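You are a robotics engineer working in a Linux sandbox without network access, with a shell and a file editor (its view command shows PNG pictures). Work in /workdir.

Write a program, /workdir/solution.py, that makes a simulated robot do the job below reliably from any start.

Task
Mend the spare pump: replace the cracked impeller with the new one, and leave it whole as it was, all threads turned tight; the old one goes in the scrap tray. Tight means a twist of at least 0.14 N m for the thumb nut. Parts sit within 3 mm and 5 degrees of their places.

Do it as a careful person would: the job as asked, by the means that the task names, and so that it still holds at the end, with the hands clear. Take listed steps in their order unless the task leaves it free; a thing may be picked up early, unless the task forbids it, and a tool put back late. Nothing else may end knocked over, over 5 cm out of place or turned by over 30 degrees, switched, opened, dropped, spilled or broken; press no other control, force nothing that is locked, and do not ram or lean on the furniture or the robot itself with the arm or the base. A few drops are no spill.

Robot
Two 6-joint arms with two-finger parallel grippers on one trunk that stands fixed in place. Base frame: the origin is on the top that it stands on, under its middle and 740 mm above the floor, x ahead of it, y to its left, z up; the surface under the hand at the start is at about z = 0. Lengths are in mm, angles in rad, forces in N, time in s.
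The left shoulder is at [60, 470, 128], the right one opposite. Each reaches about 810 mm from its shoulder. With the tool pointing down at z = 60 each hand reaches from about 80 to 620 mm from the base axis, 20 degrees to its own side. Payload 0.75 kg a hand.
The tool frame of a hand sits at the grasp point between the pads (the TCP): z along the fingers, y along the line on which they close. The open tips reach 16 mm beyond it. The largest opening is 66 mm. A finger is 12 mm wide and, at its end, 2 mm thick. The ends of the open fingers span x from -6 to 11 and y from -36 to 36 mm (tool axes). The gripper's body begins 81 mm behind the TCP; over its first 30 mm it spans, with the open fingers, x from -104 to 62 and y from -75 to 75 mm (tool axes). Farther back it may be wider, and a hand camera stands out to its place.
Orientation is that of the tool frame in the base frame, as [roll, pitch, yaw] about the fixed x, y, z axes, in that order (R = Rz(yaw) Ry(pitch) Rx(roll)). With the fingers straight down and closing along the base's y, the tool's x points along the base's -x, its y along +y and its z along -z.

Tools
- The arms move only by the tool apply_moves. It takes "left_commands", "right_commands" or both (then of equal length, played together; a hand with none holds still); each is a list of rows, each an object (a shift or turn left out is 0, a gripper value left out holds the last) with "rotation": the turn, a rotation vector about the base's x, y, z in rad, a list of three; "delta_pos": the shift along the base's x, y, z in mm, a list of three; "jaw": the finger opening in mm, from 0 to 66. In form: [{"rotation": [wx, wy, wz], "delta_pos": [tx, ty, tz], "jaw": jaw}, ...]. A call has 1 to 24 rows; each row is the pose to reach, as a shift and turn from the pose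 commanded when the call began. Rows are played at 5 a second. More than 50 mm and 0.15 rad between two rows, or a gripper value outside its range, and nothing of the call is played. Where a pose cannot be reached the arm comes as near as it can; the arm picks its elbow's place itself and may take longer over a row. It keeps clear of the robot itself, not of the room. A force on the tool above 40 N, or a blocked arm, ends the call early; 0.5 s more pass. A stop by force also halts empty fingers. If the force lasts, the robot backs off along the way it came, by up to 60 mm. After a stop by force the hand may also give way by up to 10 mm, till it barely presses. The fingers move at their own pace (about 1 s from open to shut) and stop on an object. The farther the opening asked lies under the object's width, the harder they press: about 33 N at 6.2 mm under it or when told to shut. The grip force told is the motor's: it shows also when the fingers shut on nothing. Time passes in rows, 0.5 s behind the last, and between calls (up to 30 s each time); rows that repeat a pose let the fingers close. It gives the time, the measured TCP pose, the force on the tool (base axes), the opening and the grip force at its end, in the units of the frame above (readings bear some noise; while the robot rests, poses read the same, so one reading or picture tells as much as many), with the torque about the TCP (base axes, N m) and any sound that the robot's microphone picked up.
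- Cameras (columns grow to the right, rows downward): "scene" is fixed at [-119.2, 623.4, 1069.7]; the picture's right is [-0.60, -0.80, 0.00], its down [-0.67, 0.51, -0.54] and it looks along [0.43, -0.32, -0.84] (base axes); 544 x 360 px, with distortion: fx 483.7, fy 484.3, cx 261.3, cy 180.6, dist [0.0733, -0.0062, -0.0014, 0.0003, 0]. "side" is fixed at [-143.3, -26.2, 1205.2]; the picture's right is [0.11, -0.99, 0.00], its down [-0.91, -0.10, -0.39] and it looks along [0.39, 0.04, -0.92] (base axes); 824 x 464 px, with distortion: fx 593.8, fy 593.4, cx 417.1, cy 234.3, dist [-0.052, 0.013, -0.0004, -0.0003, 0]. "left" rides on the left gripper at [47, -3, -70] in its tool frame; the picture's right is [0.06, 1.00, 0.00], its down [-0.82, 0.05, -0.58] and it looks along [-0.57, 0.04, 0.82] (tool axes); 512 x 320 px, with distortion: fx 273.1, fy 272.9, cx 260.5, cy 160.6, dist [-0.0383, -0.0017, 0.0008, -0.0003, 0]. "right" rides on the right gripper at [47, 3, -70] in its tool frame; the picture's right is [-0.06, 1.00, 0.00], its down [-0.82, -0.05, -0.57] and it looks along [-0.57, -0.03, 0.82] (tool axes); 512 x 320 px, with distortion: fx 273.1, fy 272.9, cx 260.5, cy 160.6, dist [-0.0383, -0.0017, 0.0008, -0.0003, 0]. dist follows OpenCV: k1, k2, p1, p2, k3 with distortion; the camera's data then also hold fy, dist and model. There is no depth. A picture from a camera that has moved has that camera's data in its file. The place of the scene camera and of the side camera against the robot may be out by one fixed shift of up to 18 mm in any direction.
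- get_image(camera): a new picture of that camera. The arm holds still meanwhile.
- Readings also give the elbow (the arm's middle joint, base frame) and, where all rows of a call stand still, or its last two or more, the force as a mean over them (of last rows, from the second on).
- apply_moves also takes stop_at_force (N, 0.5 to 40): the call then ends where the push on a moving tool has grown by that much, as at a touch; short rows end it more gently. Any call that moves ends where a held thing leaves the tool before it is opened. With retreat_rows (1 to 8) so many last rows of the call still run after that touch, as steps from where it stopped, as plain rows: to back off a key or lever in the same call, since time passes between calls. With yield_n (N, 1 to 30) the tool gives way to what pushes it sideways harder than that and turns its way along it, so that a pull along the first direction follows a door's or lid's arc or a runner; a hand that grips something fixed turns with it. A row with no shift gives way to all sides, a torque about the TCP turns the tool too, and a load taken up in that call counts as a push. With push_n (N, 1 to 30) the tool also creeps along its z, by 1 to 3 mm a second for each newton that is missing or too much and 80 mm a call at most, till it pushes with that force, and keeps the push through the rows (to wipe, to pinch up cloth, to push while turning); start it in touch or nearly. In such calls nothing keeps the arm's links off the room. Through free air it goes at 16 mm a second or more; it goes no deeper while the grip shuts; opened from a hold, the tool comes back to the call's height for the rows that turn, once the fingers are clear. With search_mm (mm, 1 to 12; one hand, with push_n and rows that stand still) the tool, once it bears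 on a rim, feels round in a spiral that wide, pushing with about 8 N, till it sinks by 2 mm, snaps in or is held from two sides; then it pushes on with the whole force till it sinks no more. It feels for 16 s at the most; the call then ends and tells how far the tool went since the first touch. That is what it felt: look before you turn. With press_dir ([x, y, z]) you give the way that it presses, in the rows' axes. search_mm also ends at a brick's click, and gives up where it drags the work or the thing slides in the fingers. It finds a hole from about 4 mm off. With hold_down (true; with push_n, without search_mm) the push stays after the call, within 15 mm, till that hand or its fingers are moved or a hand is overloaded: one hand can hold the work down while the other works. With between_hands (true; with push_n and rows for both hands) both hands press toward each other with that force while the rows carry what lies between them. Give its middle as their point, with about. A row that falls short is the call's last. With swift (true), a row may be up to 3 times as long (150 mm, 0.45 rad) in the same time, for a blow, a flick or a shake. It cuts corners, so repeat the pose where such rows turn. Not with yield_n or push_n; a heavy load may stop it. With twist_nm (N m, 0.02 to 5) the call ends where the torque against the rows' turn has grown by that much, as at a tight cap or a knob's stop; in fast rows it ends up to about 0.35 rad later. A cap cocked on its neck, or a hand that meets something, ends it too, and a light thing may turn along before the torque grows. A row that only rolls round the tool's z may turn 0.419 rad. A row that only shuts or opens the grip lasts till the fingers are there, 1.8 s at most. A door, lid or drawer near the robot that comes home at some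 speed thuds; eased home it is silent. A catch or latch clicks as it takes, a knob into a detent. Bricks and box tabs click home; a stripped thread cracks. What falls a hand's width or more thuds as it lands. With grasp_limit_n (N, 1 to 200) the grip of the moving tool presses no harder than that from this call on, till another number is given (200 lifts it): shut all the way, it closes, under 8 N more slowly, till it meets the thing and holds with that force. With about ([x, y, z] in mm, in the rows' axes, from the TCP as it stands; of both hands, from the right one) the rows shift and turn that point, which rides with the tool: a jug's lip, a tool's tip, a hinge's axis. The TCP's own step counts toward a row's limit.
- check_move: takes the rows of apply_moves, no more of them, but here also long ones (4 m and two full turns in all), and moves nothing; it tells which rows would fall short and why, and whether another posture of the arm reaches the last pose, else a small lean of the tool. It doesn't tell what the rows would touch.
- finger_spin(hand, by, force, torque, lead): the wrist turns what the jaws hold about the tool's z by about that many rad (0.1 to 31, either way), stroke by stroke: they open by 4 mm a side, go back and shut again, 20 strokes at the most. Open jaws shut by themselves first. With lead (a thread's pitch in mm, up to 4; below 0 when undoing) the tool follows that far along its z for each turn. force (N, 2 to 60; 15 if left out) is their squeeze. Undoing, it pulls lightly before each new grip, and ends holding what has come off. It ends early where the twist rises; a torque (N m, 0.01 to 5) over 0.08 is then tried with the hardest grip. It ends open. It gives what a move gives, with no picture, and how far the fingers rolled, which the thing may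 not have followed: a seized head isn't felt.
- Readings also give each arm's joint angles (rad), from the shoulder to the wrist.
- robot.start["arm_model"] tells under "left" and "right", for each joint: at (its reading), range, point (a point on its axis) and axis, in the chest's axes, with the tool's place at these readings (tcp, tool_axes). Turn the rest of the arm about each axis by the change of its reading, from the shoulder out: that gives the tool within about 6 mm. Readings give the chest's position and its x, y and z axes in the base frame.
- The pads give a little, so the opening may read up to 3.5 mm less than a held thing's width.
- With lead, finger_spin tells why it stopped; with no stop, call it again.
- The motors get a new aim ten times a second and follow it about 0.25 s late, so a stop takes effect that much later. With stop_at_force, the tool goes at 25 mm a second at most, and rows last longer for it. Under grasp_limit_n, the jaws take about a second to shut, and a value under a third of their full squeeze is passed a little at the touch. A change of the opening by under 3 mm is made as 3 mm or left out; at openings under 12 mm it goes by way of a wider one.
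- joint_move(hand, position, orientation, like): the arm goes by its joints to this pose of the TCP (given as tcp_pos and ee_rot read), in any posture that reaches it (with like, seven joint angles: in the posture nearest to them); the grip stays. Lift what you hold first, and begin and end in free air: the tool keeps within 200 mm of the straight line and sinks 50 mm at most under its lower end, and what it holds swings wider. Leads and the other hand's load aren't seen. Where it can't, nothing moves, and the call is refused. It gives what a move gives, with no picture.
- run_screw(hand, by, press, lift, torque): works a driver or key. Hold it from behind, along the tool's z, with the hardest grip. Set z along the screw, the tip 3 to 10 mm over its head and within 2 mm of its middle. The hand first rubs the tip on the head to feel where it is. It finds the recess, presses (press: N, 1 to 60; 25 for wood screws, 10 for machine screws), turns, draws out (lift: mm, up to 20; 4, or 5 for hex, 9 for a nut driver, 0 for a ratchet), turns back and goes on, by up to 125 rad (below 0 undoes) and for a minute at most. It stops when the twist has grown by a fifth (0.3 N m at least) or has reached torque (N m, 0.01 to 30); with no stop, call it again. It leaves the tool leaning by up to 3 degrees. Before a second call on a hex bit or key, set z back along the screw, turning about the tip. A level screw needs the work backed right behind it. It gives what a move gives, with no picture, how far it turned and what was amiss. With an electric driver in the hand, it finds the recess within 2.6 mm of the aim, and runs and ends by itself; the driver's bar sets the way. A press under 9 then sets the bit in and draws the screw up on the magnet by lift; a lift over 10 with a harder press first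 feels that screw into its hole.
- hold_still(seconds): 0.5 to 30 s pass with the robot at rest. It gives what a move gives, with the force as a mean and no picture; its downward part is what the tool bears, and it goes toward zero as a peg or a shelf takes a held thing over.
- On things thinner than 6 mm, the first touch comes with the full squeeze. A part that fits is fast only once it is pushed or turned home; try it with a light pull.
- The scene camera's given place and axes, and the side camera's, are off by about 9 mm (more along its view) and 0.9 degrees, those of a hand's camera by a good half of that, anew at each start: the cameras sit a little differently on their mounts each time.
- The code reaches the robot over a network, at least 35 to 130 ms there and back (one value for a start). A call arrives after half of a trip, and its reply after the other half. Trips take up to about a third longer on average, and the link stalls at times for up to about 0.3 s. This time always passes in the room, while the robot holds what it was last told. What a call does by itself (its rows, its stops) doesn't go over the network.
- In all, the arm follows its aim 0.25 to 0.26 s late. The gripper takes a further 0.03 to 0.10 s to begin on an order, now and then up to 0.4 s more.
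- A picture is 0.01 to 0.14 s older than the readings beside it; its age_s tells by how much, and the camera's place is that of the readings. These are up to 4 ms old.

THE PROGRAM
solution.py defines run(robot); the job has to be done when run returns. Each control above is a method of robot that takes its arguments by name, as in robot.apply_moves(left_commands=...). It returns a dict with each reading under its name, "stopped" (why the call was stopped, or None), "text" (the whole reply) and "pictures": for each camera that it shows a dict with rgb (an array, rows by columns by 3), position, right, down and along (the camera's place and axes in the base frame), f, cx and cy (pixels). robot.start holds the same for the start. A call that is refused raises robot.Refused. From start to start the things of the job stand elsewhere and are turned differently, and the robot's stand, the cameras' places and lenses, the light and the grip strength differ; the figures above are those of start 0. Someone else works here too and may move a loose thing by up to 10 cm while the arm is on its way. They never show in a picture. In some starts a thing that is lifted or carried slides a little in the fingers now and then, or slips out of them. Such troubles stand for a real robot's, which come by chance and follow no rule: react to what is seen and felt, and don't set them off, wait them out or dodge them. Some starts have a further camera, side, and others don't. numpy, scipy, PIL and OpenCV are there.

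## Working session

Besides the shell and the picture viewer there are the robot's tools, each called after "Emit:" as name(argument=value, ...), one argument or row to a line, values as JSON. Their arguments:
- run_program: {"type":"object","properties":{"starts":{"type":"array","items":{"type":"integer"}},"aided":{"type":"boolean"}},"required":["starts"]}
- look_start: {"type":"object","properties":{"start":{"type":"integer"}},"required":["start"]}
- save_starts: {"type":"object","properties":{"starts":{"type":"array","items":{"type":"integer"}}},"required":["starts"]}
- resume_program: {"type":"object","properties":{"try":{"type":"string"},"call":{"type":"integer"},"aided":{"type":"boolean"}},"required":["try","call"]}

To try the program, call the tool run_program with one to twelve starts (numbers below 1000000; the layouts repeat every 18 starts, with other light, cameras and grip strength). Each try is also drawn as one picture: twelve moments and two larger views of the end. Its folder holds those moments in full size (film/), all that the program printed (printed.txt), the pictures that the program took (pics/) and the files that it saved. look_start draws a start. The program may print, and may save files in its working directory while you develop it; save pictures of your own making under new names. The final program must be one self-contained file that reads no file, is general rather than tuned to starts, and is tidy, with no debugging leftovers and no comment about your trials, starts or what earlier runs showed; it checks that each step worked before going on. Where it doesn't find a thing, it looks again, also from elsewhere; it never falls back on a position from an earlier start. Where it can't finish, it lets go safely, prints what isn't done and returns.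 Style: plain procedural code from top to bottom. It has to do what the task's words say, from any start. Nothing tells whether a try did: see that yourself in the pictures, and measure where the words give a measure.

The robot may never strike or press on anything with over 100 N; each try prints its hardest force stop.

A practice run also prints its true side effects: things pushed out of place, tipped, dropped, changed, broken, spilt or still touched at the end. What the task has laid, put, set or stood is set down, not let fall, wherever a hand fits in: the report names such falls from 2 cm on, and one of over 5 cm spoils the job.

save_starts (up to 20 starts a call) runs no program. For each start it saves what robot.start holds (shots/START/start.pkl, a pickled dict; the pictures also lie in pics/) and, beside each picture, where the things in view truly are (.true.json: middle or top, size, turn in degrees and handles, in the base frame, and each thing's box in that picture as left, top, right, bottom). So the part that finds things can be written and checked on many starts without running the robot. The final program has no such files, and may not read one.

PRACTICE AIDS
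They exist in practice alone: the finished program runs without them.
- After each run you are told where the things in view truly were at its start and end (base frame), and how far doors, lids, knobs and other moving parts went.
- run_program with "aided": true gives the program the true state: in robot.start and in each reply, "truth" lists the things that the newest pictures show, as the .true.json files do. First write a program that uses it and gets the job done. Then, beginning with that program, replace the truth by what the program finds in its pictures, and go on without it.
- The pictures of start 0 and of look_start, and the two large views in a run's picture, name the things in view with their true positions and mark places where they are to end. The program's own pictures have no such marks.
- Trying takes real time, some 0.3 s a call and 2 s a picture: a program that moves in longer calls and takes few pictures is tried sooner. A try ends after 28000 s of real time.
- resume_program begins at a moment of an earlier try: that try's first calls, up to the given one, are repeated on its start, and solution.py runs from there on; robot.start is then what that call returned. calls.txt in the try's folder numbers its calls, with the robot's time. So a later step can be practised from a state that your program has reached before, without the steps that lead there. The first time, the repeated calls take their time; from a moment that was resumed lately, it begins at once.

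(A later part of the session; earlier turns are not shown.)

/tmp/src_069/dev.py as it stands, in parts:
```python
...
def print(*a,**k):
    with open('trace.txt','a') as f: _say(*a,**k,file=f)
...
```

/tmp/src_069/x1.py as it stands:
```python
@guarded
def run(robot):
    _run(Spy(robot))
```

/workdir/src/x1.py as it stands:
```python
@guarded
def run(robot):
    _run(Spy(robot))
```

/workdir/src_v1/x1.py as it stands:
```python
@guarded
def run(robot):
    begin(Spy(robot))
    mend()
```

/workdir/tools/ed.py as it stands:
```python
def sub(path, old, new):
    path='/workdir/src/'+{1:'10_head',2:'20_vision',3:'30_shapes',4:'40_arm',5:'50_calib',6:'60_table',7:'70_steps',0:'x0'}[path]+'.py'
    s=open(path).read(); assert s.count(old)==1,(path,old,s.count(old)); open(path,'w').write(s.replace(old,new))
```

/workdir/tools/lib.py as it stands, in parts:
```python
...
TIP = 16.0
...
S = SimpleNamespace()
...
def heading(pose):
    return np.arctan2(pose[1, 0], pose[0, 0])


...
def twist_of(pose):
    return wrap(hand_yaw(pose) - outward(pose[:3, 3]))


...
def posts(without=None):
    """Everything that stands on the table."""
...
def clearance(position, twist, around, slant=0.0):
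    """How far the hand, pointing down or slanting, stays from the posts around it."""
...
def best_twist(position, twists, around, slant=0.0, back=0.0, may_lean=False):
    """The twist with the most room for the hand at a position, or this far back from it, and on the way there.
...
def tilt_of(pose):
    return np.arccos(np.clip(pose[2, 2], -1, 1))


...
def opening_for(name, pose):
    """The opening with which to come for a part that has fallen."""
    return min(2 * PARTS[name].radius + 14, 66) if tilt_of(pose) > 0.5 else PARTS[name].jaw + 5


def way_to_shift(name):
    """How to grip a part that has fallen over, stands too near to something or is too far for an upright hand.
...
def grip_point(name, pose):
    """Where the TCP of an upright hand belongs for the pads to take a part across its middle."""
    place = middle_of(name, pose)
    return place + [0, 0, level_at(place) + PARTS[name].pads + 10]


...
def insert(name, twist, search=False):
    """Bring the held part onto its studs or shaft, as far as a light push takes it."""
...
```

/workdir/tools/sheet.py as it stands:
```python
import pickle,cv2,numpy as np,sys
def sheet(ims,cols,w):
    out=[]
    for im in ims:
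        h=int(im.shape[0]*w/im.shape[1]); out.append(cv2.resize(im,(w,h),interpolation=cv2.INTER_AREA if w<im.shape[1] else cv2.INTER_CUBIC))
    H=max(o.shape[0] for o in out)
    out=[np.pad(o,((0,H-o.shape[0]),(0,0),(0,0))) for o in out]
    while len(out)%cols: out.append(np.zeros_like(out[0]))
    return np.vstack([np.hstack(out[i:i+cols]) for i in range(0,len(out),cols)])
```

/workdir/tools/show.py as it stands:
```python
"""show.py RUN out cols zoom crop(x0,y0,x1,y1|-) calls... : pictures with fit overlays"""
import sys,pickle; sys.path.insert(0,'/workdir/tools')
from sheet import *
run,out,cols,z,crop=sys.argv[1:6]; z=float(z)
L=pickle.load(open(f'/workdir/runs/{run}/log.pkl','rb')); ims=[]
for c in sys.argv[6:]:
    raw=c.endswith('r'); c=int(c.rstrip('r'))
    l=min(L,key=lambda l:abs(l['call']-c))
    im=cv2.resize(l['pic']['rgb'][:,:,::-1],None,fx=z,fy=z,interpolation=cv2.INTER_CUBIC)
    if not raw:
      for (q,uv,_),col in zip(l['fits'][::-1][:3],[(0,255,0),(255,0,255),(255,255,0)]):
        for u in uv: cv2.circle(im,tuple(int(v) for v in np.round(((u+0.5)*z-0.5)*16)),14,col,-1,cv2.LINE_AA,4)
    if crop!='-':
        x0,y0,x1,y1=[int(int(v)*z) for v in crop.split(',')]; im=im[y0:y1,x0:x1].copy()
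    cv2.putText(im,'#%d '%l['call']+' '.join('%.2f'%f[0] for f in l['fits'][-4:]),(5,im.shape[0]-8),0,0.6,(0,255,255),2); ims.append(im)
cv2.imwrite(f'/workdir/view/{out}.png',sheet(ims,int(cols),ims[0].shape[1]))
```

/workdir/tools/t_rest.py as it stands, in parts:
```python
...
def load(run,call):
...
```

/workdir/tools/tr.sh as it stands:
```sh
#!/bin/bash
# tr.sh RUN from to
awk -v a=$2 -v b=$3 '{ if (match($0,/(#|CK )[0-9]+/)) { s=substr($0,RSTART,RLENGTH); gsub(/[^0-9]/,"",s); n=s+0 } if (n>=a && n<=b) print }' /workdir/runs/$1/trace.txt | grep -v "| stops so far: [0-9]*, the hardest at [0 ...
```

```bash
cd /workdir && sed -n 331,802p src/70_steps.py
```

```text
    goal = slanted(hand_at(grip_point(name, pose), twist), slant)
    line_up(goal @ shift(z=-25), 10, 1.0)
    for left in (12, 5, 2):
        if move(goal @ shift(z=-left), 4, stop_at_force=10):
            break
    S.width = set_jaw(0)
    if S.width > 8:
        S.held, S.grip = name, inv(hand()) @ pose
        climb(4)
        move(hand() @ shift(z=-35), 10)
        spot = free_spot(name, room_for, 120)
        set_down(slanted(shift(z=item.pads + 10 - item.grip) @ spot, other))
        S.places[name] = hand() @ S.grip
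    S.held = None
    slacken()
    release(name)
    move(hand() @ shift(0, 0, -35), 10)


def fetch(name):
    """Pick a part up from the table; after a miss, with the hand turned another way."""
    missed = []
    for _ in range(10):
        locate(name)
        pose = S.places[name]
        twists = twists_for(name, pose)
        twists = [twist for twist in twists if all(abs(twist - other) > 0.5 for other in missed[-3:])] or twists
        twist, room = best_twist(apply(pose, [0, 0, PARTS[name].grip]), twists, posts(name))
        if tilt_of(pose) > 0.5 or room < (4 if name in SMALL else -12):
            put_right(name)
            continue
        travel(over(name, pose, twist, 12), PARTS[name].jaw)
        pose, share = fit_resting(look(), name, [pose], 10)
        if share > 0.55 and close_on(name, pose, twist):
            del S.places[name]
            climb(25)
            return
        missed.append(twist)
    raise Failed(f"the {name} could not be picked up")


def park():
    """Set the held part down on a free place."""
    name, S.correction = S.held, frame()
    for _ in range(4):
        spot = free_spot(name)
        if set_down(shift(*spot[:2, 3]) @ spin(heading(spot @ S.grip)) @ inv(S.grip)):
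            break
        S.posts.append((*spot[:2, 3], 20, 20))
    else:
        raise Failed(f"the {name} could not be set down")
    pose = hand() @ S.grip
    S.places[name] = shift(*pose[:2, 3]) @ spin(heading(pose))
    back_off(name)
    pose, share = fit_resting(look(), name, [S.places[name]], 12)
    if share > 0.55:
        S.places[name] = pose


def in_tray(place):
    return S.tray is not None and np.all(np.abs(apply(inv(S.tray), place)[:2]) < [50, 35])


def find_tray():
    """Find the tray anew, from over its last place and then from over the pump."""
    S.correction, views = frame(), []
    for centre in [S.pump[:3, 3]] if S.tray is None else [(S.tray[:3, 3] + S.pump[:3, 3]) / 2, S.pump[:3, 3]]:
        for twist in (twist_of(hand()), 2.4, 0.8, -0.8, -2.4):
            position = centre + [0, 0, 250]
            if clearance(position, twist, np.array(S.posts)) > 15:
                travel(leaned(hand_at(position, np.clip(twist, -2.7, 2.7))))
                views.append(look())
                tray = tray_in(views)
                if tray is not None:
                    S.tray = tray
                    return
    raise Failed("the scrap tray was not found")


def scrap(name):
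    """Take the old impeller off the shaft, or up from where it fell, and set it down in the tray.

    Returns whether it lies there.
    """
    find_tray()
    pull_off(name) if name in S.fitted else fetch(name)
    S.correction = frame()
    toward = apply(inv(S.tray), [*S.shoulder, 0])
    place = apply(S.tray, [*np.clip(toward[:2] / 20, [-20, -6], [20, 6]), 4 + PARTS[name].grip])
    goal = leaned(hand_at(place, best_twist(place, TWISTS, posts(), may_lean=True)[0]))
    travel(leaned(shift(z=40) @ goal))
    if feel_down(4) > 14:
        raise Failed("the old impeller met something over the tray")
    pose = hand() @ S.grip
    S.places[name] = shift(*pose[:2, 3], 4) @ spin(heading(pose))
    slacken()
    release(name)
    go(leaned(shift(z=60) @ goal), 10)
    pose, share = fit_resting(look(), name, ways_to_rest(name, pose[:3, 3], 24), 15)
    if share > 0.5:
        S.places[name] = pose
    find_tray()
    return in_tray(S.places[name][:3, 3])


# ---------------------------------------------------------------- parts on the pump

def seat_of(name):
    return S.pump @ S.seats[name]


def sweep(name):
    """The widest range of twists through which the hand can turn as it holds a part on its seat."""
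    twists = np.linspace(-2.7, 2.7, 55)
    position = apply(seat_of(name), [0, 0, PARTS[name].grip])
    runs = ndimage.label([clearance(position, twist, np.array(S.posts)) > 12 for twist in twists])[0]
    if not runs.any():
        raise Failed(f"there is no room to turn the {name}")
    free = twists[runs == 1 + np.bincount(runs)[1:].argmax()]
    return free[0], free[-1]


def on_seat(name):
    """Look at a part's place on the pump. Returns how far over its seat it sits, or None if it is not there."""
    item, view, others = PARTS[name], sight_pump(), placed(pump_shape(name), S.pump)
    # Upright first; a part that is only just on may sit askew.
    for tilt, aside, highest, reach in ((0.005, 0.2, item.rest + 5, 6), (0.1, 1.0, item.entry + 3, 14)):
        trials = [fit_shape(view, item.shape, seat_of(name) @ shift(z=rise), [tilt, tilt, 0.1, aside, aside, 4], others,
                            np.geomspace(reach, 2, reach // 4 + 3)) for rise in np.arange(0, highest, 3)]
        pose, share = max(trials, key=lambda trial: trial[1])
        if showing(view, name, pose, share) > 0.55:
            rise = pose[2, 3] - seat_of(name)[2, 3]
            S.fitted[name] = shift(z=rise) @ S.seats[name]
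            return rise
    S.fitted.pop(name, None)
    return None


def grip_on_pump(name, twist):
    """Grip a part that sits on the pump."""
    S.correction, pose = S.at_pump, S.pump @ S.fitted[name]
    for _ in range(3):
        travel(over(name, pose, twist, 10), PARTS[name].jaw)
        sight_pump()
        if close_on(name, pose, twist):
            return
    raise Failed(f"the {name} could not be gripped")


def comes_off():
    """Pull the held nut straight up, lightly. Returns whether it followed."""
    slacken()
    start = hand()[2, 3]
    stopped = climb(14, 1.5, stop_at_force=15)
    return not stopped and hand()[2, 3] - start > 4.5 and S.reply["left_force"][2] > -10


def stroke(name, twist, **options):
    """Turn a gripped nut along its thread to this twist of the wrist. Returns why it was stopped, or None."""
    before, S.held = twist_of(hand()), None
    height = hand()[2, 3] + PITCH * (twist - before) / (2 * np.pi)
    stopped = roll(before - twist, hand_at([*seat_of(name)[:2, 3], height], 0), **options)
    rise = S.fitted[name][2, 3] - NUT_SEAT + PITCH * (twist_of(hand()) - before) / (2 * np.pi)
    S.fitted[name] = shift(z=np.clip(rise, 0, THREAD)) @ S.seats[name]
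    return stopped


def regrip(name, twist):
    """Let go of a nut, turn the wrist back and grip it anew."""
    release(name)
    goal = hand_at(apply(S.pump @ S.fitted[name], [0, 0, PARTS[name].grip]), 0)
    if not roll(twist_of(hand()) - twist, goal):
        S.sag = np.clip((S.sag + S.aim - S.joints) / 2, -0.025, 0.025)
        error = hand()[:3, 3] - goal[:3, 3]
        if norm(error[:2]) < 3.5 and abs(error[2]) < 4.5 and grasp(name):
            return
    back_off(name)
    grip_on_pump(name, twist)


def unscrew(name):
    """Turn a nut off its stud."""
    low, high = sweep(name)
    grip_on_pump(name, low)
    for _ in range(int(14 * 2 * np.pi / (high - low))):
        stroke(name, high)
        if S.fitted[name][2, 3] > NUT_SEAT + THREAD - 0.3:
            S.held, S.grip = name, inv(hand_down([0, 0, hand()[2, 3] - (S.pump @ S.fitted[name])[2, 3]], 0))
            if comes_off():
                del S.fitted[name]
                climb(25)
                return fit_grip(look())
            slacken()
        regrip(name, low)
    raise Failed(f"the {name} does not come off")


def note_shaft():
    """Take the turn of the square shaft from the vanes of the old impeller."""
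    name, S.correction = "old impeller", S.at_pump
    for twist in (twist_of(hand()), 0.9, 0):
        travel(over(name, seat_of(name), twist, 20))
        view = sight_pump()
        pose, share = max((fit_shape(view, PARTS[name].shape, seat_of(name) @ spin(yaw), [0.005, 0.005, 0.3, 0.5, 0.5, 0.5])
                           for yaw in np.arange(6) * np.pi / 12), key=lambda trial: trial[1])
        if share > 0.5:
            seat = S.seats[name] @ spin(heading(inv(seat_of(name)) @ pose))
            S.seats[name] = S.seats["new impeller"] = S.fitted[name] = seat
            return
    raise Failed("the old impeller does not show on the shaft")


def shaft_twist(name):
    """The twist with which to work on the pump's axis; on an impeller the fingers come down over two vanes."""
    twists = twists_for(name, seat_of(name)) if "impeller" in name else [0.9]
    return min(twists, key=lambda twist: abs(twist - 0.9))


def pull_off(name):
    """Lift the housing off its studs, or pull the cap or the impeller off the shaft."""
    item = PARTS[name]
    if name == "old impeller":
        note_shaft()
    grip_on_pump(name, shaft_twist(name))
    for _ in range(8):
        rise = height_over(seat_of(name)[2, 3])
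        if rise > item.entry + 6:
            del S.fitted[name]
            return fit_grip(look())
        climb(max(item.entry + 12 - rise, 15), 3, stop_at_force=20 if name == "housing" else 38)
    raise Failed(f"the {name} does not come off")


def over_seat(name, twist, height):
    """The pose of the hand, nearest to this twist, in which the held part is so high over its seat."""
    symmetry = PARTS[name].symmetry
    poses = [seat_of(name) @ spin(2 * np.pi * k / symmetry) @ shift(z=height) @ inv(S.grip) for k in range(symmetry)]
    return min(poses, key=lambda pose: abs(twist_of(pose) - twist))


def wiggle():
    """Circle and twist the held part a little under a light push, so that it slips off an edge it has caught on."""
    rows = []
    for part in np.arange(1, 25) / 24:
        size, angle = min(1, 4 * part, 6 * (1 - part)), 2 * np.pi * part
        rows.append({"delta_pos": [3.5 * size * np.cos(3 * angle), 3.5 * size * np.sin(3 * angle), 0],
                     "rotation": [0, 0, 0.04 * size * np.sin(2 * angle)]})
    command(rows, push_n=3)


def sink(name):
    """Lower the held part onto its seat. Returns how far it stays over the place where a light push should leave it."""
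    level = seat_of(name)[2, 3] + PARTS[name].rest
    if feel_down(level) > 0.8:
        fit_grip(look())
    return height_over(level)


def insert(name, twist, search=False):
    """Bring the held part onto its studs or shaft, as far as a light push takes it."""
    item, seat, S.correction = PARTS[name], seat_of(name)[:3, 3], S.at_pump
    for _ in range(4):
        travel(over_seat(name, twist, item.entry + 14))
        for _ in range(2):
            if fit_grip(look() if name == "housing" else sight_pump()) < 0.55:
                raise Failed(f"the {name} does not show upright between the fingers")
            line_up(over_seat(name, twist, item.entry + 7), item.grip, 0.4)
        gap = sink(name)
        for _ in range(3 if name == "housing" else 1):
            if search or gap > 0.8:
                wiggle() if name == "housing" else command([{}] * 4, push_n=min(item.push, 15), search_mm=4)
                gap = sink(name)
        if gap < 1.8 and norm((hand() @ S.grip)[:2, 3] - seat[:2]) < 4 + 0.1 * item.radius:
            S.fitted[name] = shift(z=max(gap + item.rest, 0)) @ S.seats[name]
            return
        climb(item.entry + 14 - height_over(seat[2]), 4, stop_at_force=25)
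    raise Failed(f"the {name} does not go on")


def press(force):
    """Push the held part down in short steps, giving way sideways, till it bears this force."""
    for _ in range(40):
        x, y, z = S.reply["left_force"]
        if z > force or move(shift(0.15 * x, 0.15 * y, -np.clip((force - z) / 4, 1, 4)) @ hand(), 2):
            return


def push_on(name):
    """Put the impeller, the cap or the housing on the pump. Returns whether it shows to be home."""
    item, again = PARTS[name], name in S.fitted
    if again and S.fitted[name][2, 3] < item.seat[2, 3] + item.rest:
        grip_on_pump(name, shaft_twist(name))
    else:
        pull_off(name) if again else fetch(name)
        insert(name, shaft_twist(name))
    press(item.push * (1.3 if again else 1))
    S.fitted[name] = S.seats[name]
    back_off(name)
    rise = on_seat(name)
    if rise is None:
        find_again(name)
    return rise is not None and rise < 1.5


def start_thread(name):
    """Put a nut on its stud and turn it till it no longer lifts off."""
    (low, high), rise = sweep(name), THREAD
    if name in S.fitted:
        rise = min(S.fitted[name][2, 3] - NUT_SEAT, THREAD)
        grip_on_pump(name, high)
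        feel_down(NUT_SEAT + rise)
    else:
        fetch(name)
        insert(name, high - 0.06)
    for _ in range(4):
        roll(twist_of(hand()) - low, twist_nm=0.15)
        if not comes_off():
            S.fitted[name] = shift(z=max(rise - PITCH * (high - low) / (2 * np.pi), 0)) @ S.seats[name]
            return back_off(name)
        del S.fitted[name]
        rise = THREAD
        insert(name, high - 0.06, search=True)
    raise Failed(f"the {name} does not take the thread")


def twist_felt():
    return S.reply["left_ft_torque"][2]


def turn_left(name):
    """How far a nut is reckoned to have to turn till it is less than a turn over its seat."""
    return (S.fitted[name][2, 3] - NUT_SEAT - 0.6) * 2 * np.pi / PITCH


def run_down(name):
    """Spin a nut down in whole strokes, till it is near its seat or the twist rises."""
    low, high = sweep(name)
    grip_on_pump(name, high)
    while not stroke(name, max(low, high - turn_left(name)), twist_nm=0.22):
        S.idle.append(twist_felt())
        if turn_left(name) < 0.5:
            break
        regrip(name, high)
    back_off(name)


def tighten(name):
    """Turn a nut in short steps. Returns whether the twist, less the wrist's own friction, came well over the mark."""
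    low, high = sweep(name)
    grip_on_pump(name, high)
    idle, felt, strained = max(np.median(S.idle or [0]), 0), [0, 0, 0], 0
    while twist_of(hand()) > low + 0.25 and np.mean(felt[-3:]) < TIGHT and strained < 16 and S.opening > S.width - 1.2:
        stroke(name, twist_of(hand()) - (0.2 if felt[-1] < 0.06 else 0.06 if felt[-1] < 0.16 else 0.02))
        felt.append(twist_felt() - idle)
        strained += felt[-1] > 0.12
    back_off(name)
    return np.mean(felt[-3:]) >= TIGHT or (strained == 16 and np.mean(felt[-8:]) > 0.165)


def screw_on(name):
    """Put a nut on its stud, run it down and turn it tight. Returns whether it shows to be home."""
    start_thread(name)
    for _ in range(8):
        if turn_left(name) > 2:
            run_down(name)
        if tighten(name):
            break
    else:
        raise Failed(f"the {name} does not turn tight")
    rise = on_seat(name)
    if rise is None or rise > 2:
        raise Failed(f"the {name} is tight but not down on the housing")
    return True


# ---------------------------------------------------------------- the job

def find_again(name):
    """See where a part that has left the fingers came to rest: on its seat or on the table."""
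    lost = hand() @ S.grip
    S.fitted.pop(name, None)
    back_off(name)
    if norm(lost[:2, 3] - seat_of(name)[:2, 3]) > 15 or on_seat(name) is None:
        S.places[name] = shift(*lost[:2, 3])
        locate(name)


def take_off(name):
    """Take a part off the pump and set it down. Returns whether it is off."""
    if name in S.fitted:
        unscrew(name) if name in NUTS else pull_off(name)
        park()
    return name not in S.fitted


def let_go():
    """Get the hand empty and clear: set down what it carries, open it on what is fitted, or find what it has lost."""
    if S.held and has_slipped():
        find_again(S.held)
    elif S.held and S.held not in S.fitted:
        climb(20, stop_at_force=25)
        park()
    else:
        back_off(S.held or NUTS[0])


def see_through(step, name):
    """Do a step till it has worked, beginning afresh where the part slips or anything else goes wrong."""
    setbacks = 0
    for attempt in range(10):
        try:
            if attempt:
                let_go()
            if step(name):
                return
        except Failed as trouble:
            setbacks += not isinstance(trouble, Slipped)
            if setbacks == 3:
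                raise
    raise Failed(f"the {name} does not end up where it belongs")


def look_round():
    """Find the pump, the tray and the new impeller, and keep a place free for the housing."""
    views = find_pump(S.robot.start)
    survey(views)
    S.tray = tray_in(views)
    if S.tray is None:
        find_tray()
    blue = blue_patches(views)
    S.places["new impeller"] = shift(*blue[0]) if blue else S.pump
    if not blue:
        locate("new impeller")
    S.places["housing"] = shift(*free_spot("housing")[:2, 3])


def withdraw():
    """Take the hand up and back to where it started."""
    S.correction = frame()
    travel(leaned(hand_at(S.pump[:3, 3] + [0, 0, 300], 0)))
    go(leaned(hand_at(S.robot.start["left_tcp_pos"], 0)))


def run(robot):
    steps = [(take_off, name, f"take the {name} off") for name in (*NUTS, "housing", "cap")]
    steps += [(scrap, "old impeller", "set the old impeller down in the scrap tray")]
    steps += [(push_on, name, f"put the {name} on") for name in ("new impeller", "cap", "housing")]
    steps += [(screw_on, name, f"turn the {name} tight") for name in NUTS]
    undone = [text for _, _, text in steps]
    try:
        begin(robot)
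        look_round()
        for step, name, text in steps:
            try:
                see_through(step, name)
                undone.remove(text)
            except Failed as trouble:
                # The work can go on without a lost nut or the old impeller, but not without the other parts.
                if name in S.fitted or name not in (*NUTS, "old impeller"):
                    raise
                print(f"Could not {text}: {trouble}.")
                let_go()
        withdraw()
    except (Failed, robot.Refused) as trouble:
        print(f"Stopped: {trouble}.")
        try:
            let_go()
            climb(40, stop_at_force=20)
        except (Failed, robot.Refused) as trouble:
            print(f"The hand could not get clear: {trouble}.")
    print(f"Not done: {'; '.join(undone)}." if undone else
          "Done: the new impeller is in, the pump is closed and tight, and the old impeller is in the tray.")
```

```bash
cd /workdir && tools/tr.sh 069_start49 335 385 230; ls runs/069_start49 runs/069_start49/pics | tail -40
```

```text
 #336 fit_resting new impeller share 0.99 [ -0.43 240.33 0.05] moved [-8.43 0.33 0. ] tilt 0 yaw 59.8
 #339 t563 roll(1.23,) hand [-146.18 106.98 186.15] lean [ 0.18 -0.04] yaw-121.3 F [-0.8, -0.2, -1.4] Tz -0.02 jaw 66.1 lead [ 0.4 -4.5 2.7]
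 #343 fit_resting new impeller share 0.93 [ -0.38 241.3 0.35] moved [0.05 0.97 0. ] tilt 0 yaw 59.5
 #345 t570 line_up() hand [-142.13 93.88 45.37] lean [-0.08 -0.32] yaw-119.9 F [-0.9, -0.2, 2.1] Tz 0.05 jaw 30.1 lead [ 0.7 -3.3 -1.6]
 #347 t573 lower_to(30.35,) 1.0 hand [-141.56 94.39 30.95] lean [ 0.07 -0.24] yaw-120.1 F [-0.1, -0.7, 3.3] Tz -0.02 jaw 30.1 lead [ 0.1 -3.7 -1.8]
 #348 t574 grasp() 1.0 hand [-141.15 94.1 30.73] lean [ 0.04 -0.35] yaw-119.9 F [0.1, -0.5, 8.8] Tz 0.03 jaw 15.0 lead [-0.3 -3.4 -1.6]
 #351 t579 roll(-1.58,) hand [-138.12 98.5 200.59] lean [-0.31 -0.71] yaw-29.7 F [-1.3, -1.1, -0.8] Tz 0.02 jaw 15.0 lead [-0.8 -4.4 4.4]
 #354 pump fit 0.90 [0.02 0.01 0.07] [ 0.36 0.38 -0.24]
 #354 fit_grip new impeller share 1.00 [ 0.26 0.02 35.55] tilt [-0.45 0.19] yaw -0.2
 #355 apply_moves | stopped in row 4 (left hand): the held thing left the tool; the commanded pose is now the measured one
CK 355 == let_go new impeller
CK 355 == find_again new impeller new impeller
SLIP new impeller at [136.66 141.32 123.68] rel [-0.57 -0.43]
 #359 pump fit 0.94 [-0.08 0.01 -0.01] [-0.11 -0.69 0.41]
 #359 on_seat new impeller rise None shares [0.94 0.09 0.12 0.13 0.13 0.14 0.13 0.14 0.1 0.47 0.47 0.49 0.15 0.17 0.15 0.16 0.17 0.25 0.24 0.25]
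 #361 fit_resting new impeller share 0.00 [135.69 143.5 83. ] moved [-0.97 2.19 0. ] tilt 0 yaw 43.5
 #362 t591 roll(1.39,) hand [-18.44 -0.74 201.12] lean [-0.88 -0.15] yaw-79.0 F [-1.1, 1.6, -2.8] Tz -0.03 jaw 66.1 lead [ 1. -0.5 3.1]
 likely new impeller [array([145.56, 19.61])]
 #368 fit_resting new impeller share 0.78 [141.97 8.77 21.93] moved [ -2.92 -10.08 0. ] tilt 137 yaw 174.8
CK 368 == push_on new impeller 
 #370 fit_resting new impeller share 0.76 [141. 8.78 21.93] moved [-0.97 0.01 0. ] tilt 137 yaw 174.7
CK 370 == put_right new impeller 
 #370 way_to_shift [-20.77 -0.9 0. 0. 0.78]
 #370 FAILED there is no room to grip the new impeller <- see_through push_on fetch put_right
CK 370 == let_go 
CK 373 == push_on new impeller 
 #375 fit_resting new impeller share 0.75 [141.6 8.78 21.93] moved [ 0.6 -0. 0. ] tilt 137 yaw 174.8
CK 375 == put_right new impeller 
 #375 way_to_shift [-21.23 -0.9 0. 0. 0.78]
 #375 FAILED there is no room to grip the new impeller <- see_through push_on fetch put_right
CK 375 == let_go 
CK 378 == push_on new impeller 
 #381 fit_resting new impeller share 0.76 [141.54 8.63 21.95] moved [-0.06 -0.15 0. ] tilt 137 yaw 174.8
CK 381 == put_right new impeller 
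 #381 way_to_shift [-21.27 -0.9 0. 0. 0.78]
 #381 FAILED there is no room to grip the new impeller <- see_through push_on fetch put_right
Stopped: there is no room to grip the new impeller.
CK 381 == let_go 
Not done: put the new impeller on; put the cap on; put the housing on; turn the first nut tight; turn the second nut tight; turn the third nut tight.
320_left.json
320_left.png
324_left.json
324_left.png
327_left.json
327_left.png
330_left.json
330_left.png
336_left.json
336_left.png
347_left.json
347_left.png
368_left.json
368_left.png
371_left.json
371_left.png
374_left.json
374_left.png
377_left.json
377_left.png
380_left.json
380_left.png
388_left.json
388_left.png
399_left.json
399_left.png
404_left.json
404_left.png
406_left.json
406_left.png
409_left.json
409_left.png
414_left.json
414_left.png
416_left.json
416_left.png
421_left.json
421_left.png
427_left.json
427_left.png
```

```bash
cd /workdir && python3 tools/show.py 069_start49 a 2 2 - 354r 361r 368r 370r 2>&1 | tail -3; ls runs/069_start49; cat runs/069_start49/printed.txt | head
```

```text
calls.txt
ck_143.pkl
ck_156.pkl
ck_17.pkl
ck_212.pkl
ck_223.pkl
ck_237.pkl
ck_249.pkl
ck_261.pkl
ck_275.pkl
ck_285.pkl
ck_333.pkl
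ck_355.pkl
ck_368.pkl
ck_370.pkl
ck_373.pkl
ck_375.pkl
ck_378.pkl
ck_381.pkl
ck_76.pkl
ck_87.pkl
film
film.png
log.pkl
pics
printed.txt
solution.py
trace.txt
```

View /workdir/view/a.png

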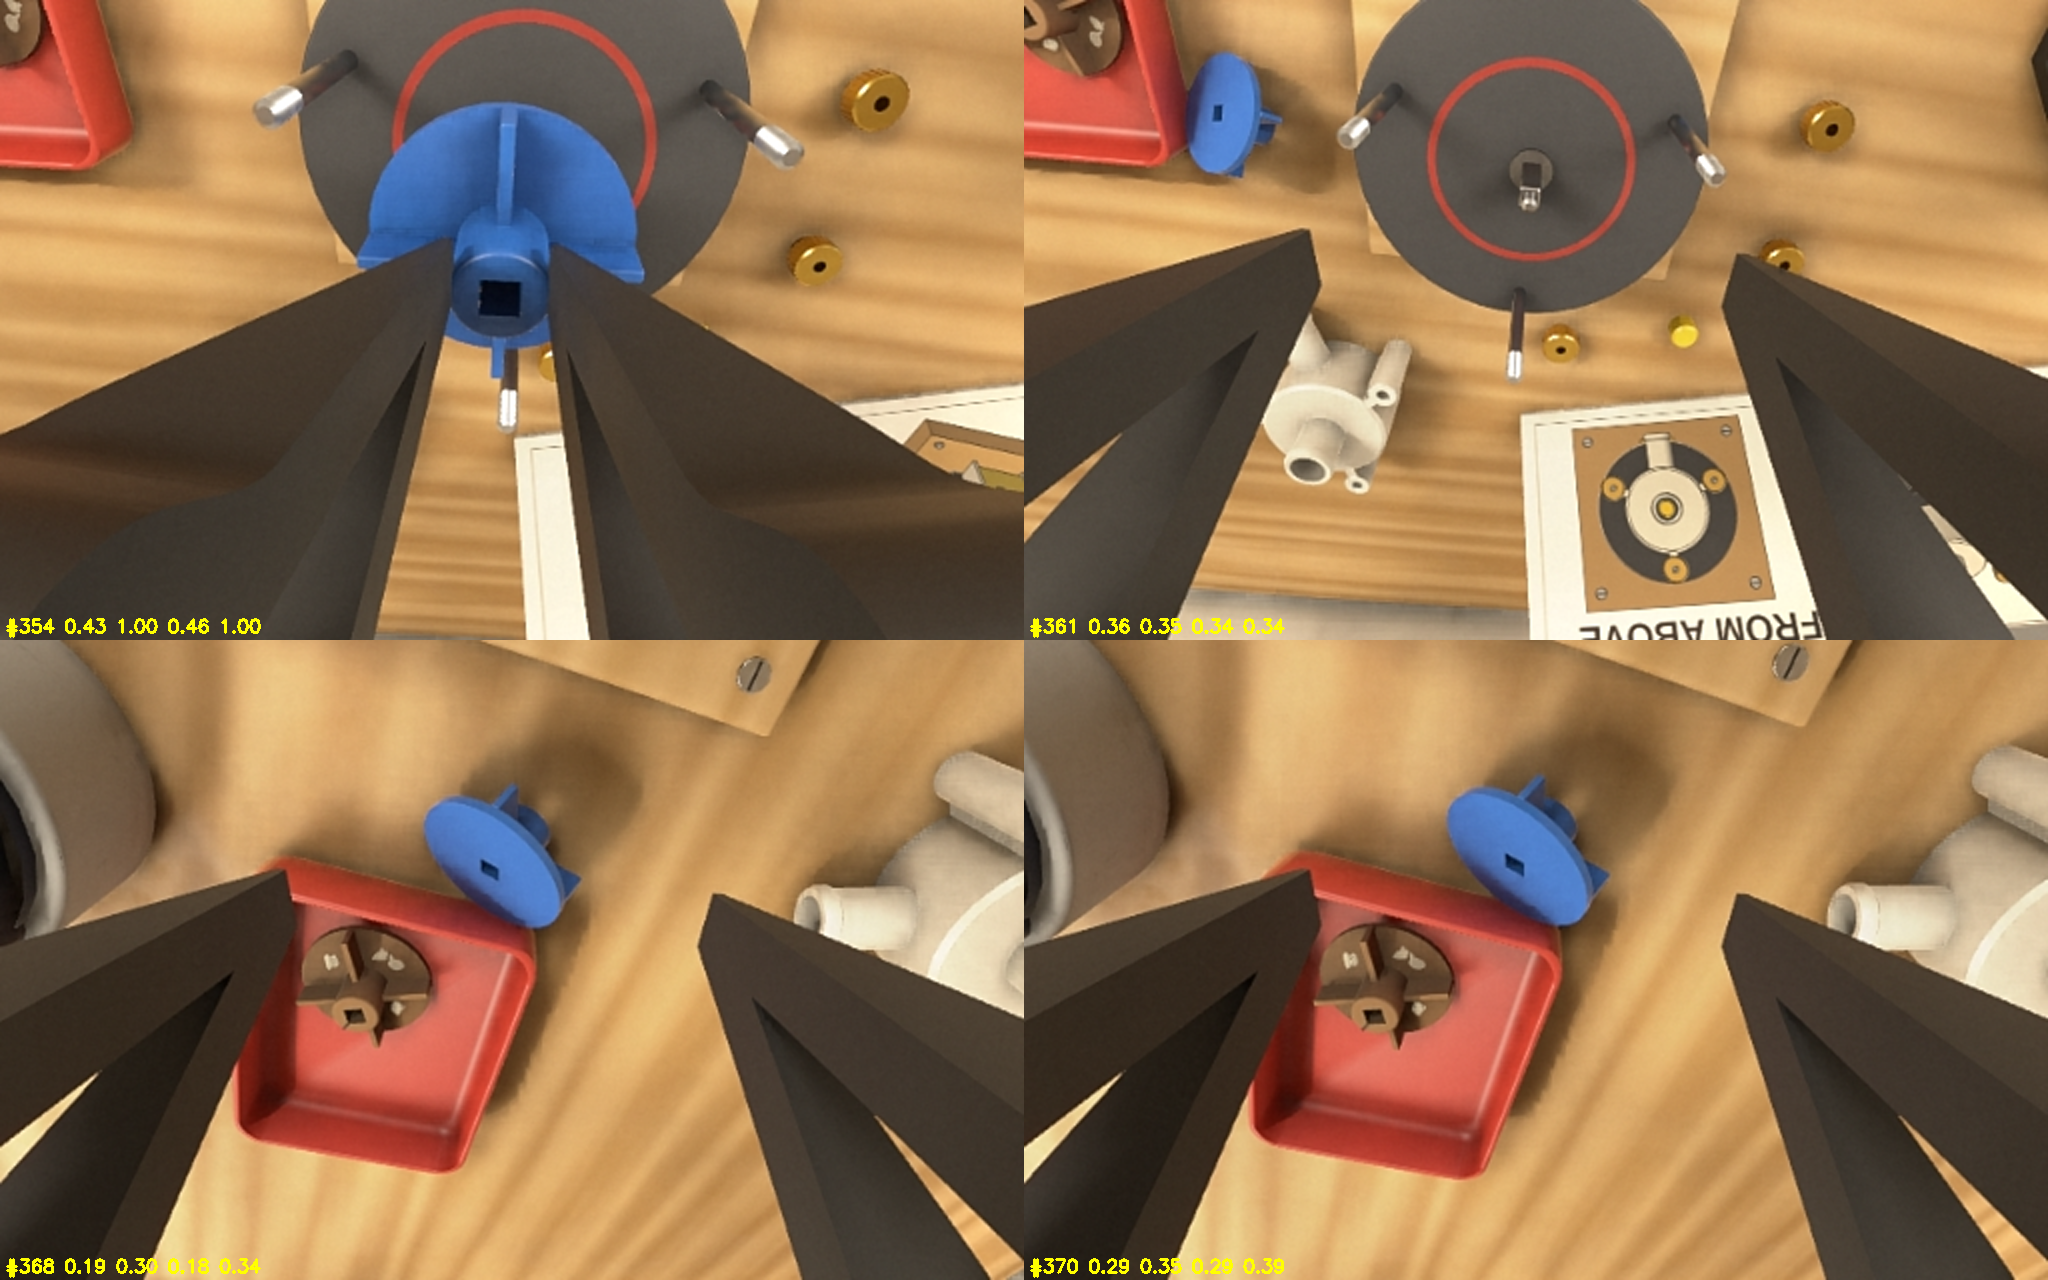

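```bash
cd /workdir && for d in runs/0*_start*; do n=$(grep -c . $d/calls.txt 2>/dev/null); s=$(grep -h "^SLIP" $d/trace.txt 2>/dev/null | cut -c1-70 | tr '\n' ';'); l=$(tail -1 $d/printed.txt 2>/dev/null | cut -c1-30); if [ -n "$s" ] && grep -q "calibrate_mount\|look_round" $d/trace.txt; then echo "$(basename $d) $n $s => $l"; fi; done | cut -c1-250 | tail -50; cat src/x0.py src/dev.py src/x4.py | head -160
```

```text
def _trace(name,show=lambda r:'',ck=False):
    f=globals()[name]
    def g(*a,**k):
        if ck:
            checkpoint('%d'%DEV.calls); print('==',name,*[x for x in a if isinstance(x,str)],S.held or '')
            if name=='find_again': print('SLIP',a[0],'at',(hand()@S.grip)[:3,3],'rel',(inv(S.pump)@hand()@S.grip)[:2,3])
        r=f(*a,**k)
        if not ck: status('%s%s %s'%(name,tuple(np.round(x,2).item() for x in a if isinstance(x,(int,float))),show(r)))
        return r
    globals()[name]=g
for _n in ('unscrew','park','pull_off','scrap','push_on','screw_on','tighten','find_again','put_right','let_go'): _trace(_n,ck=True)
for _n in ('line_up','roll'): _trace(_n,lambda r:r or '')
for _n in ('lower_to','grasp','feel_down','comes_off'): _trace(_n,lambda r:np.round(float(r),1))
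def _quiet(name,show):
    f=globals()[name]
    def g(*a,**k):
        r=f(*a,**k)
        if not DEV.mute: print('   #%d'%DEV.calls,name,*show(r,*a))
        return r
    globals()[name]=g
_quiet('fit_grip',lambda r,v:(S.held,'share %.2f'%r,S.grip[:3,3],'tilt',np.degrees(S.grip[:2,2]),'yaw %.1f'%np.degrees(heading(inv(S.grip)))))
_quiet('fit_resting',lambda r,v,n,p,*a:(n,'share %.2f'%r[1],r[0][:3,3],'moved',middle_of(n,r[0])-middle_of(n,p[0]),'tilt %.0f yaw %.1f'%(np.degrees(tilt_of(r[0])),np.degrees(heading(r[0])))))
_quiet('on_seat',lambda r,n:(n,'rise',r,'shares',np.array([f[0] for f in DEV.log[-1]['fits']])))
_quiet('tray_in',lambda r,v:(len(v),None if r is None else (r[:2,3],'%.0f'%np.degrees(heading(r)))))

DEV.mute=False
_lp=likely_places
def likely_places(*a):
    DEV.mute=True; r=_lp(*a); DEV.mute=False; print('   likely',a[1],[p[:2] for p in r[:4]]); return r
_quiet('yellow_places',lambda r,n,l:('yellow',[p[:2].tolist() for p in r]))
_quiet('way_to_shift',lambda r,n:(np.array(r),))
_fi=Failed.__init__
def _finit(s,*a):
    _fi(s,*a)
    if not isinstance(s,Slipped): print('   #%d FAILED'%DEV.calls,*a,'<-',' '.join(f.name for f in traceback.extract_stack()[-7:-1] if f.name!='g'))
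Failed.__init__=_finit
_run=run

# ================================================================ DEV
import pickle, time as _time, os, traceback
np.set_printoptions(precision=2, suppress=True, linewidth=200)
DEV=SimpleNamespace(n=0,calls=0,log=[],truth={},verbose=True)
_say=print
def print(*a,**k):
    with open('trace.txt','a') as f: _say(*a,**k,file=f)
class Spy:
    def __init__(s,robot): s._r=robot; s.start=robot.start; s.Refused=robot.Refused
    def __getattr__(s,name):
        f=getattr(s._r,name)
        def g(**kw):
            r=f(**kw); DEV.calls+=1
            if name=='get_image': DEV.pic=r['pictures'][kw['camera']]
            if r.get('truth') is not None: DEV.truth=r['truth']
            extra=[l for l in r['text'].split('\n') if not l.startswith(('time:','left_','right_','chest','taken','left joints allow'))]
            extra=[l for l in extra if 'changed by as much as was asked' not in l and not l.startswith('stops so far')]
            if extra: print('   #%d'%DEV.calls,name,'|',' / '.join(extra))
            return r
        return g
def truth(*names):
    for t in DEV.truth:
        if any(n in t['name'] for n in names): print('   TRUE',t['name'],t.get('centre'),'yaw',t['yaw'],'tilt',t.get('tilt'),t.get('foot_top_z'))
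def status(tag=''):
    h=hand(); r=S.reply
    print('   #%d t%.0f'%(DEV.calls,r['time']),tag,'hand',apply(inv(S.pump),h[:3,3]),'lean',np.degrees(h[:2,2]),'yaw%.1f'%np.degrees(hand_yaw(h)),'F',r['left_force'],'Tz',r['left_ft_torque'][2],'jaw',r['left_opening'],'lead',difference(true_pose(S.aim),h)[3:].round(1))
def state(): return {k:v for k,v in vars(S).items() if k not in('robot',)}
def checkpoint(name):
    pickle.dump((state(),DEV.calls),open('ck_%s.pkl'%name,'wb')); print('CK',name,end=' ')
def restore(robot,path):
    st,DEV.calls=pickle.load(open(path,'rb')); vars(S).update(st); S.robot=Spy(robot)
    if 'left_opening' in robot.start: read(robot.start)
    import json,glob
    from PIL import Image
    S.robot.start=dict(robot.start,pictures={},left_tcp_pos=[300,400,310])
    for f in glob.glob(os.path.dirname(path)+'/pics/000_*.png'):
        S.robot.start['pictures'][f.split('_')[-1][:-4]]=dict(json.load(open(f[:-4]+'.json')),rgb=np.array(Image.open(f).convert('RGB')))
    if 'open' not in st: S.open=np.ones(TABLE.shape[:2],bool)
    if 'wood' not in st: S.wood=np.array([5.15,0.58,0.07])
    if 'aim' not in st: S.aim=S.joints+SAG; S.sag=SAG; S.fallen=set()
_look=look
def look():
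    v=_look(); v.call=DEV.calls
    DEV.log.append(dict(call=DEV.calls,pic=DEV.pic,state=pickle.loads(pickle.dumps({k:x for k,x in state().items() if k not in('reply','sightings','model','room','views','posts')})),fits=[],truth=DEV.truth))
    return v
_fit_shape=fit_shape
def fit_shape(view,shape,pose,slack,others=(),reaches=(6,4,3,2),prior=None):
    p,q=_fit_shape(view,shape,pose,slack,others,reaches,prior)
    if DEV.log and getattr(view,'call',None)==DEV.log[-1]['call'] and reaches[-1]<=2:
        DEV.log[-1]['fits'].append((q,edges_in_view(view,shape,p,others)[1].astype(np.float32),inv(view.pose)@p))
    return p,q
_fit_pump=fit_pump
def fit_pump(view,pose,*a,**k):
    p,q=_fit_pump(view,pose,*a,**k); d=difference(p@shift(z=120),pose@shift(z=120))
    if DEV.verbose: print('   #%d pump fit %.2f'%(DEV.calls,q),np.degrees(d[:3]),d[3:])
    return p,q
def finish():
    pickle.dump(DEV.log,open('log.pkl','wb'))
def guarded(f):
    def run(robot):
        DEV.log=[]; DEV.calls=0
        try: f(robot)
        except Exception as e: print(traceback.format_exc()); _say('EXC at',DEV.calls,repr(e))
        finish()
    return run
@guarded
def run(robot):
    restore(robot,CK)
    DEV.verbose=False
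    rng=np.random.default_rng(SEED); S.correction=frame()
    alive=list(NAMES)
    for k in range(ROUNDS):
        name=alive[0] if NAMES==NUTS else alive[k%len(alive)]
        try:
            if name in S.fitted: unscrew(name) if name in NUTS else pull_off(name)
            else: fetch(name)
            print('GOT',name)
            S.correction=S.at_pump
            start=hand(); end=over_seat(name,rng.uniform(-1,2.6) if name in NUTS else 0.9,PARTS[name].entry+14)
            u=rng.uniform(*RANGE); high=OVER_ALL+PARTS[name].grip
            if u<0.2: g=shift(z=rng.uniform(0,1)*(high-start[2,3]))@start
            else:
                f=min(1,(u-0.2)/0.5); p=start[:3,3]*(1-f)+end[:3,3]*f; p[2]=high if f<1 else rng.uniform(end[2,3],high)
                g=hand_at(p,twist_of(end))
            if LOW:
                r,a=LOW[k%len(LOW)],rng.uniform(0,6.28)
                while min(abs(wrap(a-b)) for b in (*STUD_ANGLES,np.pi))<0.7: a=rng.uniform(0,6.28)
                p=apply(S.pump,[r*np.cos(a),r*np.sin(a),0]); p[2]=level_at(p)+PARTS[name].grip+12
                best=max(((*best_twist(p,np.linspace(-2.7,2.7,25),posts(),s)[::-1],s) for s in (0,0.39,0.78,-0.32,-0.63)))
                print('low',p,best); g=slanted(hand_at(p,best[1]),best[2])
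            travel(leaned(g))
            at=(hand()@S.grip)[:3,3]; S.held=None
            way=rng.normal(size=3)*[5,5,0]
            move(shift(*way)@hand(),3,jaw=PARTS[name].jaw); S.held=name
            print('TOSS',k,name,'from',at,'rel',apply(inv(S.pump),at))
            S.robot.hold_still(seconds=2.0)
            seen={}
            for cam in ('scene','left'):
                S.robot.get_image(camera=cam)
                for t in DEV.truth:
                    if {'cap':'cap','new impeller':'new imp'}.get(name,'thumb' if name in NUTS else name) in t['name']: seen[tuple(t['centre'])]=t.get('tilt')
            for c,tl in seen.items():
                if all(norm(np.array(c[:2])-middle_of(o,p)[:2])>8 for o,p in S.places.items() if o!=name): print('LAND',np.round(c),'rel',np.round(apply(inv(S.pump),c)),'tilt',tl)
            find_again(name)
        except Failed as e:
            print('drop',name,e)
            if not isinstance(e,Slipped): alive.remove(name)
            try: let_go()
            except Failed: pass
            S.held=None
            if not alive: break
```

```bash
cd /workdir && for d in runs/0*_start*; do [ -f $d/trace.txt ] || continue; grep -q "TOSS" $d/trace.txt && continue; [ -f $d/ck_17.pkl -o -f $d/ck_18.pkl -o -f $d/ck_19.pkl -o -f $d/ck_20.pkl -o -f $d/ck_21.pkl -o -f $d/ck_22.pkl -o -f $d/ck_23.pkl ] || continue; s=$(grep -h "^SLIP" $d/trace.txt | sed 's/SLIP //; s/ at .*rel//' | tr '\n' ';'); l=$(grep -h "^Done\|^Not done\|^Stopped" $d/trace.txt | head -1 | cut -c1-50); echo "$(basename $d) $s => $l"; done > /tmp/all.txt; wc -l /tmp/all.txt; grep -v "  => Done" /tmp/all.txt | cut -c1-200 | tail -50
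```

```text
87 /tmp/all.txt
028_start0  => 
029_start0 first nut at [241.06 331.59  10.75] from pump 141.46012964184075;first nut at [305.49 195.   126.57] from pump 63.81431640945163; => 
030_start0  => 
030_start1  => 
030_start2  => 
030_start3  => 
031_start13  => 
031_start14  => 
031_start16  => 
031_start17  => 
031_start4  => 
031_start5  => 
031_start8  => 
031_start9 first nut at [325.41 117.16  44.73] from pump 153.49473115335968; => 
038_start13  => Stopped: row 1 steps farther than a row can; nothi
038_start14  => Stopped: row 1 steps farther than a row can; nothi
038_start4  => Stopped: row 1 steps farther than a row can; nothi
038_start9  => Stopped: row 1 steps farther than a row can; nothi
041_start4 second nut [-53.31 145.68]; => Done: the new impeller is in, the pump is closed a
041_start5  => Stopped: the third nut could not be picked up. Not
042_start10 third nut [-22.36 -43.17]; => Done: the new impeller is in, the pump is closed a
042_start11 new impeller [ 2.49 -1.94]; => Stopped: the new impeller was not found. Not done:
042_start12 second nut [-20.44  43.86];third nut [-22.24 -43.74]; => Done: the new impeller is in, the pump is closed a
042_start15 housing [199.97 -49.56]; => Stopped: the housing was not found. Not done: put 
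045_start0 first nut [ -7.69 145.83]; => Done: the new impeller is in, the pump is closed a
045_start11 first nut [138.22 -64.95]; => Done: the new impeller is in, the pump is closed a
045_start16 first nut [121.99  16.83];first nut [35.84 -9.17]; => Stopped: a pose is out of the arm's reach. Not don
051_start19 first nut [-43.18  11.86]; => Stopped: the arm met something on its way. Not don
051_start4 second nut [-21.27  42.24];new impeller [-0.25 -1.36]; => Done: the new impeller is in, the pump is closed a
059_start22 first nut [45.66  1.23]; => Done: the new impeller is in, the pump is closed a
059_start27  => Stopped: the arm met something on its way. Not don
060_start37 third nut [105.62 115.43];housing [232.6   81.13];second nut [ 17.77 142.15]; => Done: the new impeller is in, the pump is closed a
060_start38 old impeller [ -20.66 -211.03]; => Done: the new impeller is in, the pump is closed a
069_start38 first nut [ -5.23 134.31]; => Done: the new impeller is in, the pump is closed a
069_start49 new impeller [-0.57 -0.43]; => Stopped: there is no room to grip the new impeller
069_start52 third nut [-19.72 -43.48]; => Done: the new impeller is in, the pump is closed a
```

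```bash
cd /workdir/tools && cat > /tmp/e1.py <<'EOF'
from ed import sub
sub(6,'''def clearance(position, twist, around, slant=0.0):
    """How far the hand, pointing down or slanting, stays from the posts around it."""''','''def clearance(position, twist, around, slant=0.0, opening=36):
    """How far the hand, pointing down or slanting, stays from the posts around it."""''')
sub(6,'''    for rise, back, front, half in HAND_BOXES:
''','''    for rise, back, front, half in [(*box[:3], box[3] + opening / 2) for box in FINGER_BOXES] + BODY_BOXES:
''')
sub(6,'''def best_twist(position, twists, around, slant=0.0, back=0.0, may_lean=False):''','''def best_twist(position, twists, around, slant=0.0, opening=36, back=0.0, may_lean=False):''')
sub(6,'''twist_of(pose), around, slant),
''','''twist_of(pose), around, slant, opening),
''')
sub(1,'''# Boxes round the fingers, camera, rail and bracket: height over the TCP, back, front, half width.
HAND_BOXES = [(-TIP, -11, 6, 24), (0, -16, 13, 33), (15, -21, 20, 40), (30, -26, 26, 47), (54, -63, 0, 18),
              (66, -24, 24, 76), (81, -35, 108, 24), (140, -35, 35, 35)]
''','''# Boxes round the shut fingers, and round the camera, rail and bracket: height over the TCP, back, front, half width.
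FINGER_BOXES = [(-TIP, -11, 6, 6), (0, -16, 13, 15), (15, -21, 20, 22), (30, -26, 26, 29)]
BODY_BOXES = [(54, -63, 0, 18), (66, -24, 24, 76), (81, -35, 108, 24), (140, -35, 35, 35)]
''')
sub(7,'''    pose, ways = S.places[name], []
    around = posts(name) + [0, 0, max(opening_for(name, pose) - 36, 0) / 2, 0]
    position, tilt = grip_point(name, pose), tilt_of(pose)
''','''    pose, around, ways = S.places[name], posts(name), []
    position, tilt, opening = grip_point(name, pose), tilt_of(pose), opening_for(name, pose)
''')
sub(7,'''best_twist(position, twists, around, part * slant)''','''best_twist(position, twists, around, part * slant, opening)''')
sub(7,'''            twist, room = best_twist(position, twists, around)
''','''            twist, room = best_twist(position, twists, around, 0, opening)
''')
sub(7,'''best_twist(position, carrying, around, share * slant)''','''best_twist(position, carrying, around, share * slant, opening)''')
EOF
python3 - < /tmp/e1.py; cd .. && ./build.sh src/x1.py && cat tools/lk.py | head -30; cat > /tmp/t1.py <<'EOF'
import sys,pickle; sys.path.insert(0,'/workdir/tools')
import lib
from lib import *
st,_=pickle.load(open('/workdir/runs/069_start49/ck_370.pkl','rb')); vars(S).update(st)
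print(S.tray[:2,3],np.degrees(heading(S.tray)), S.places['new impeller'].round(2))
print(way_to_shift('new impeller'))
EOF
python3 /tmp/t1.py
```

```text
"""lk.py RUN name tx ty calls: wide search offline"""
import sys,pickle,glob,time; sys.path.insert(0,'/workdir/tools')
from lib import *
import lib
np.set_printoptions(precision=2,suppress=True,linewidth=200)
run,name=sys.argv[1:3]; T=np.array([float(sys.argv[3]),float(sys.argv[4]),0])
d='/workdir/runs/'+run; L=pickle.load(open(d+'/log.pkl','rb'))
vars(S).update(pickle.load(open(glob.glob(d+'/ck_*.pkl')[0],'rb'))[0])
if not hasattr(S,'open'): S.open=np.ones(TABLE.shape[:2],bool)
for c in sys.argv[5:]:
    l=min(L,key=lambda l:abs(l['call']-int(c))); vars(S).update(l['state'])
    v=make_view(l['pic']); v.joints,v.opening,v.held=S.joints,S.opening,[]; aim_view(v)
    t=time.time(); P=likely_places(v,name,S.pump[:3,3],420)
    p,q=fit_resting(v,name,ways_to_rest(name,T,24),20)
    print(c,[tuple(x[:2].round()) for x in P[:5]],'%.0fs'%(time.time()-t),'at truth %.2f'%q,middle_of(name,p)[:2],np.degrees(tilt_of(p)).round())
[116. -80.] 89.99999999999999 [[-8.700e-01 -1.800e-01  4.500e-01  1.410e+02]
 [ 8.000e-02  8.600e-01  5.100e-01  8.780e+00]
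 [-4.800e-01  4.800e-01 -7.400e-01  2.193e+01]
 [ 0.000e+00  0.000e+00  0.000e+00  1.000e+00]]
(np.float64(-14.529982180959536), np.float64(-0.9006677860551129), 0, 0, 0.78)
```

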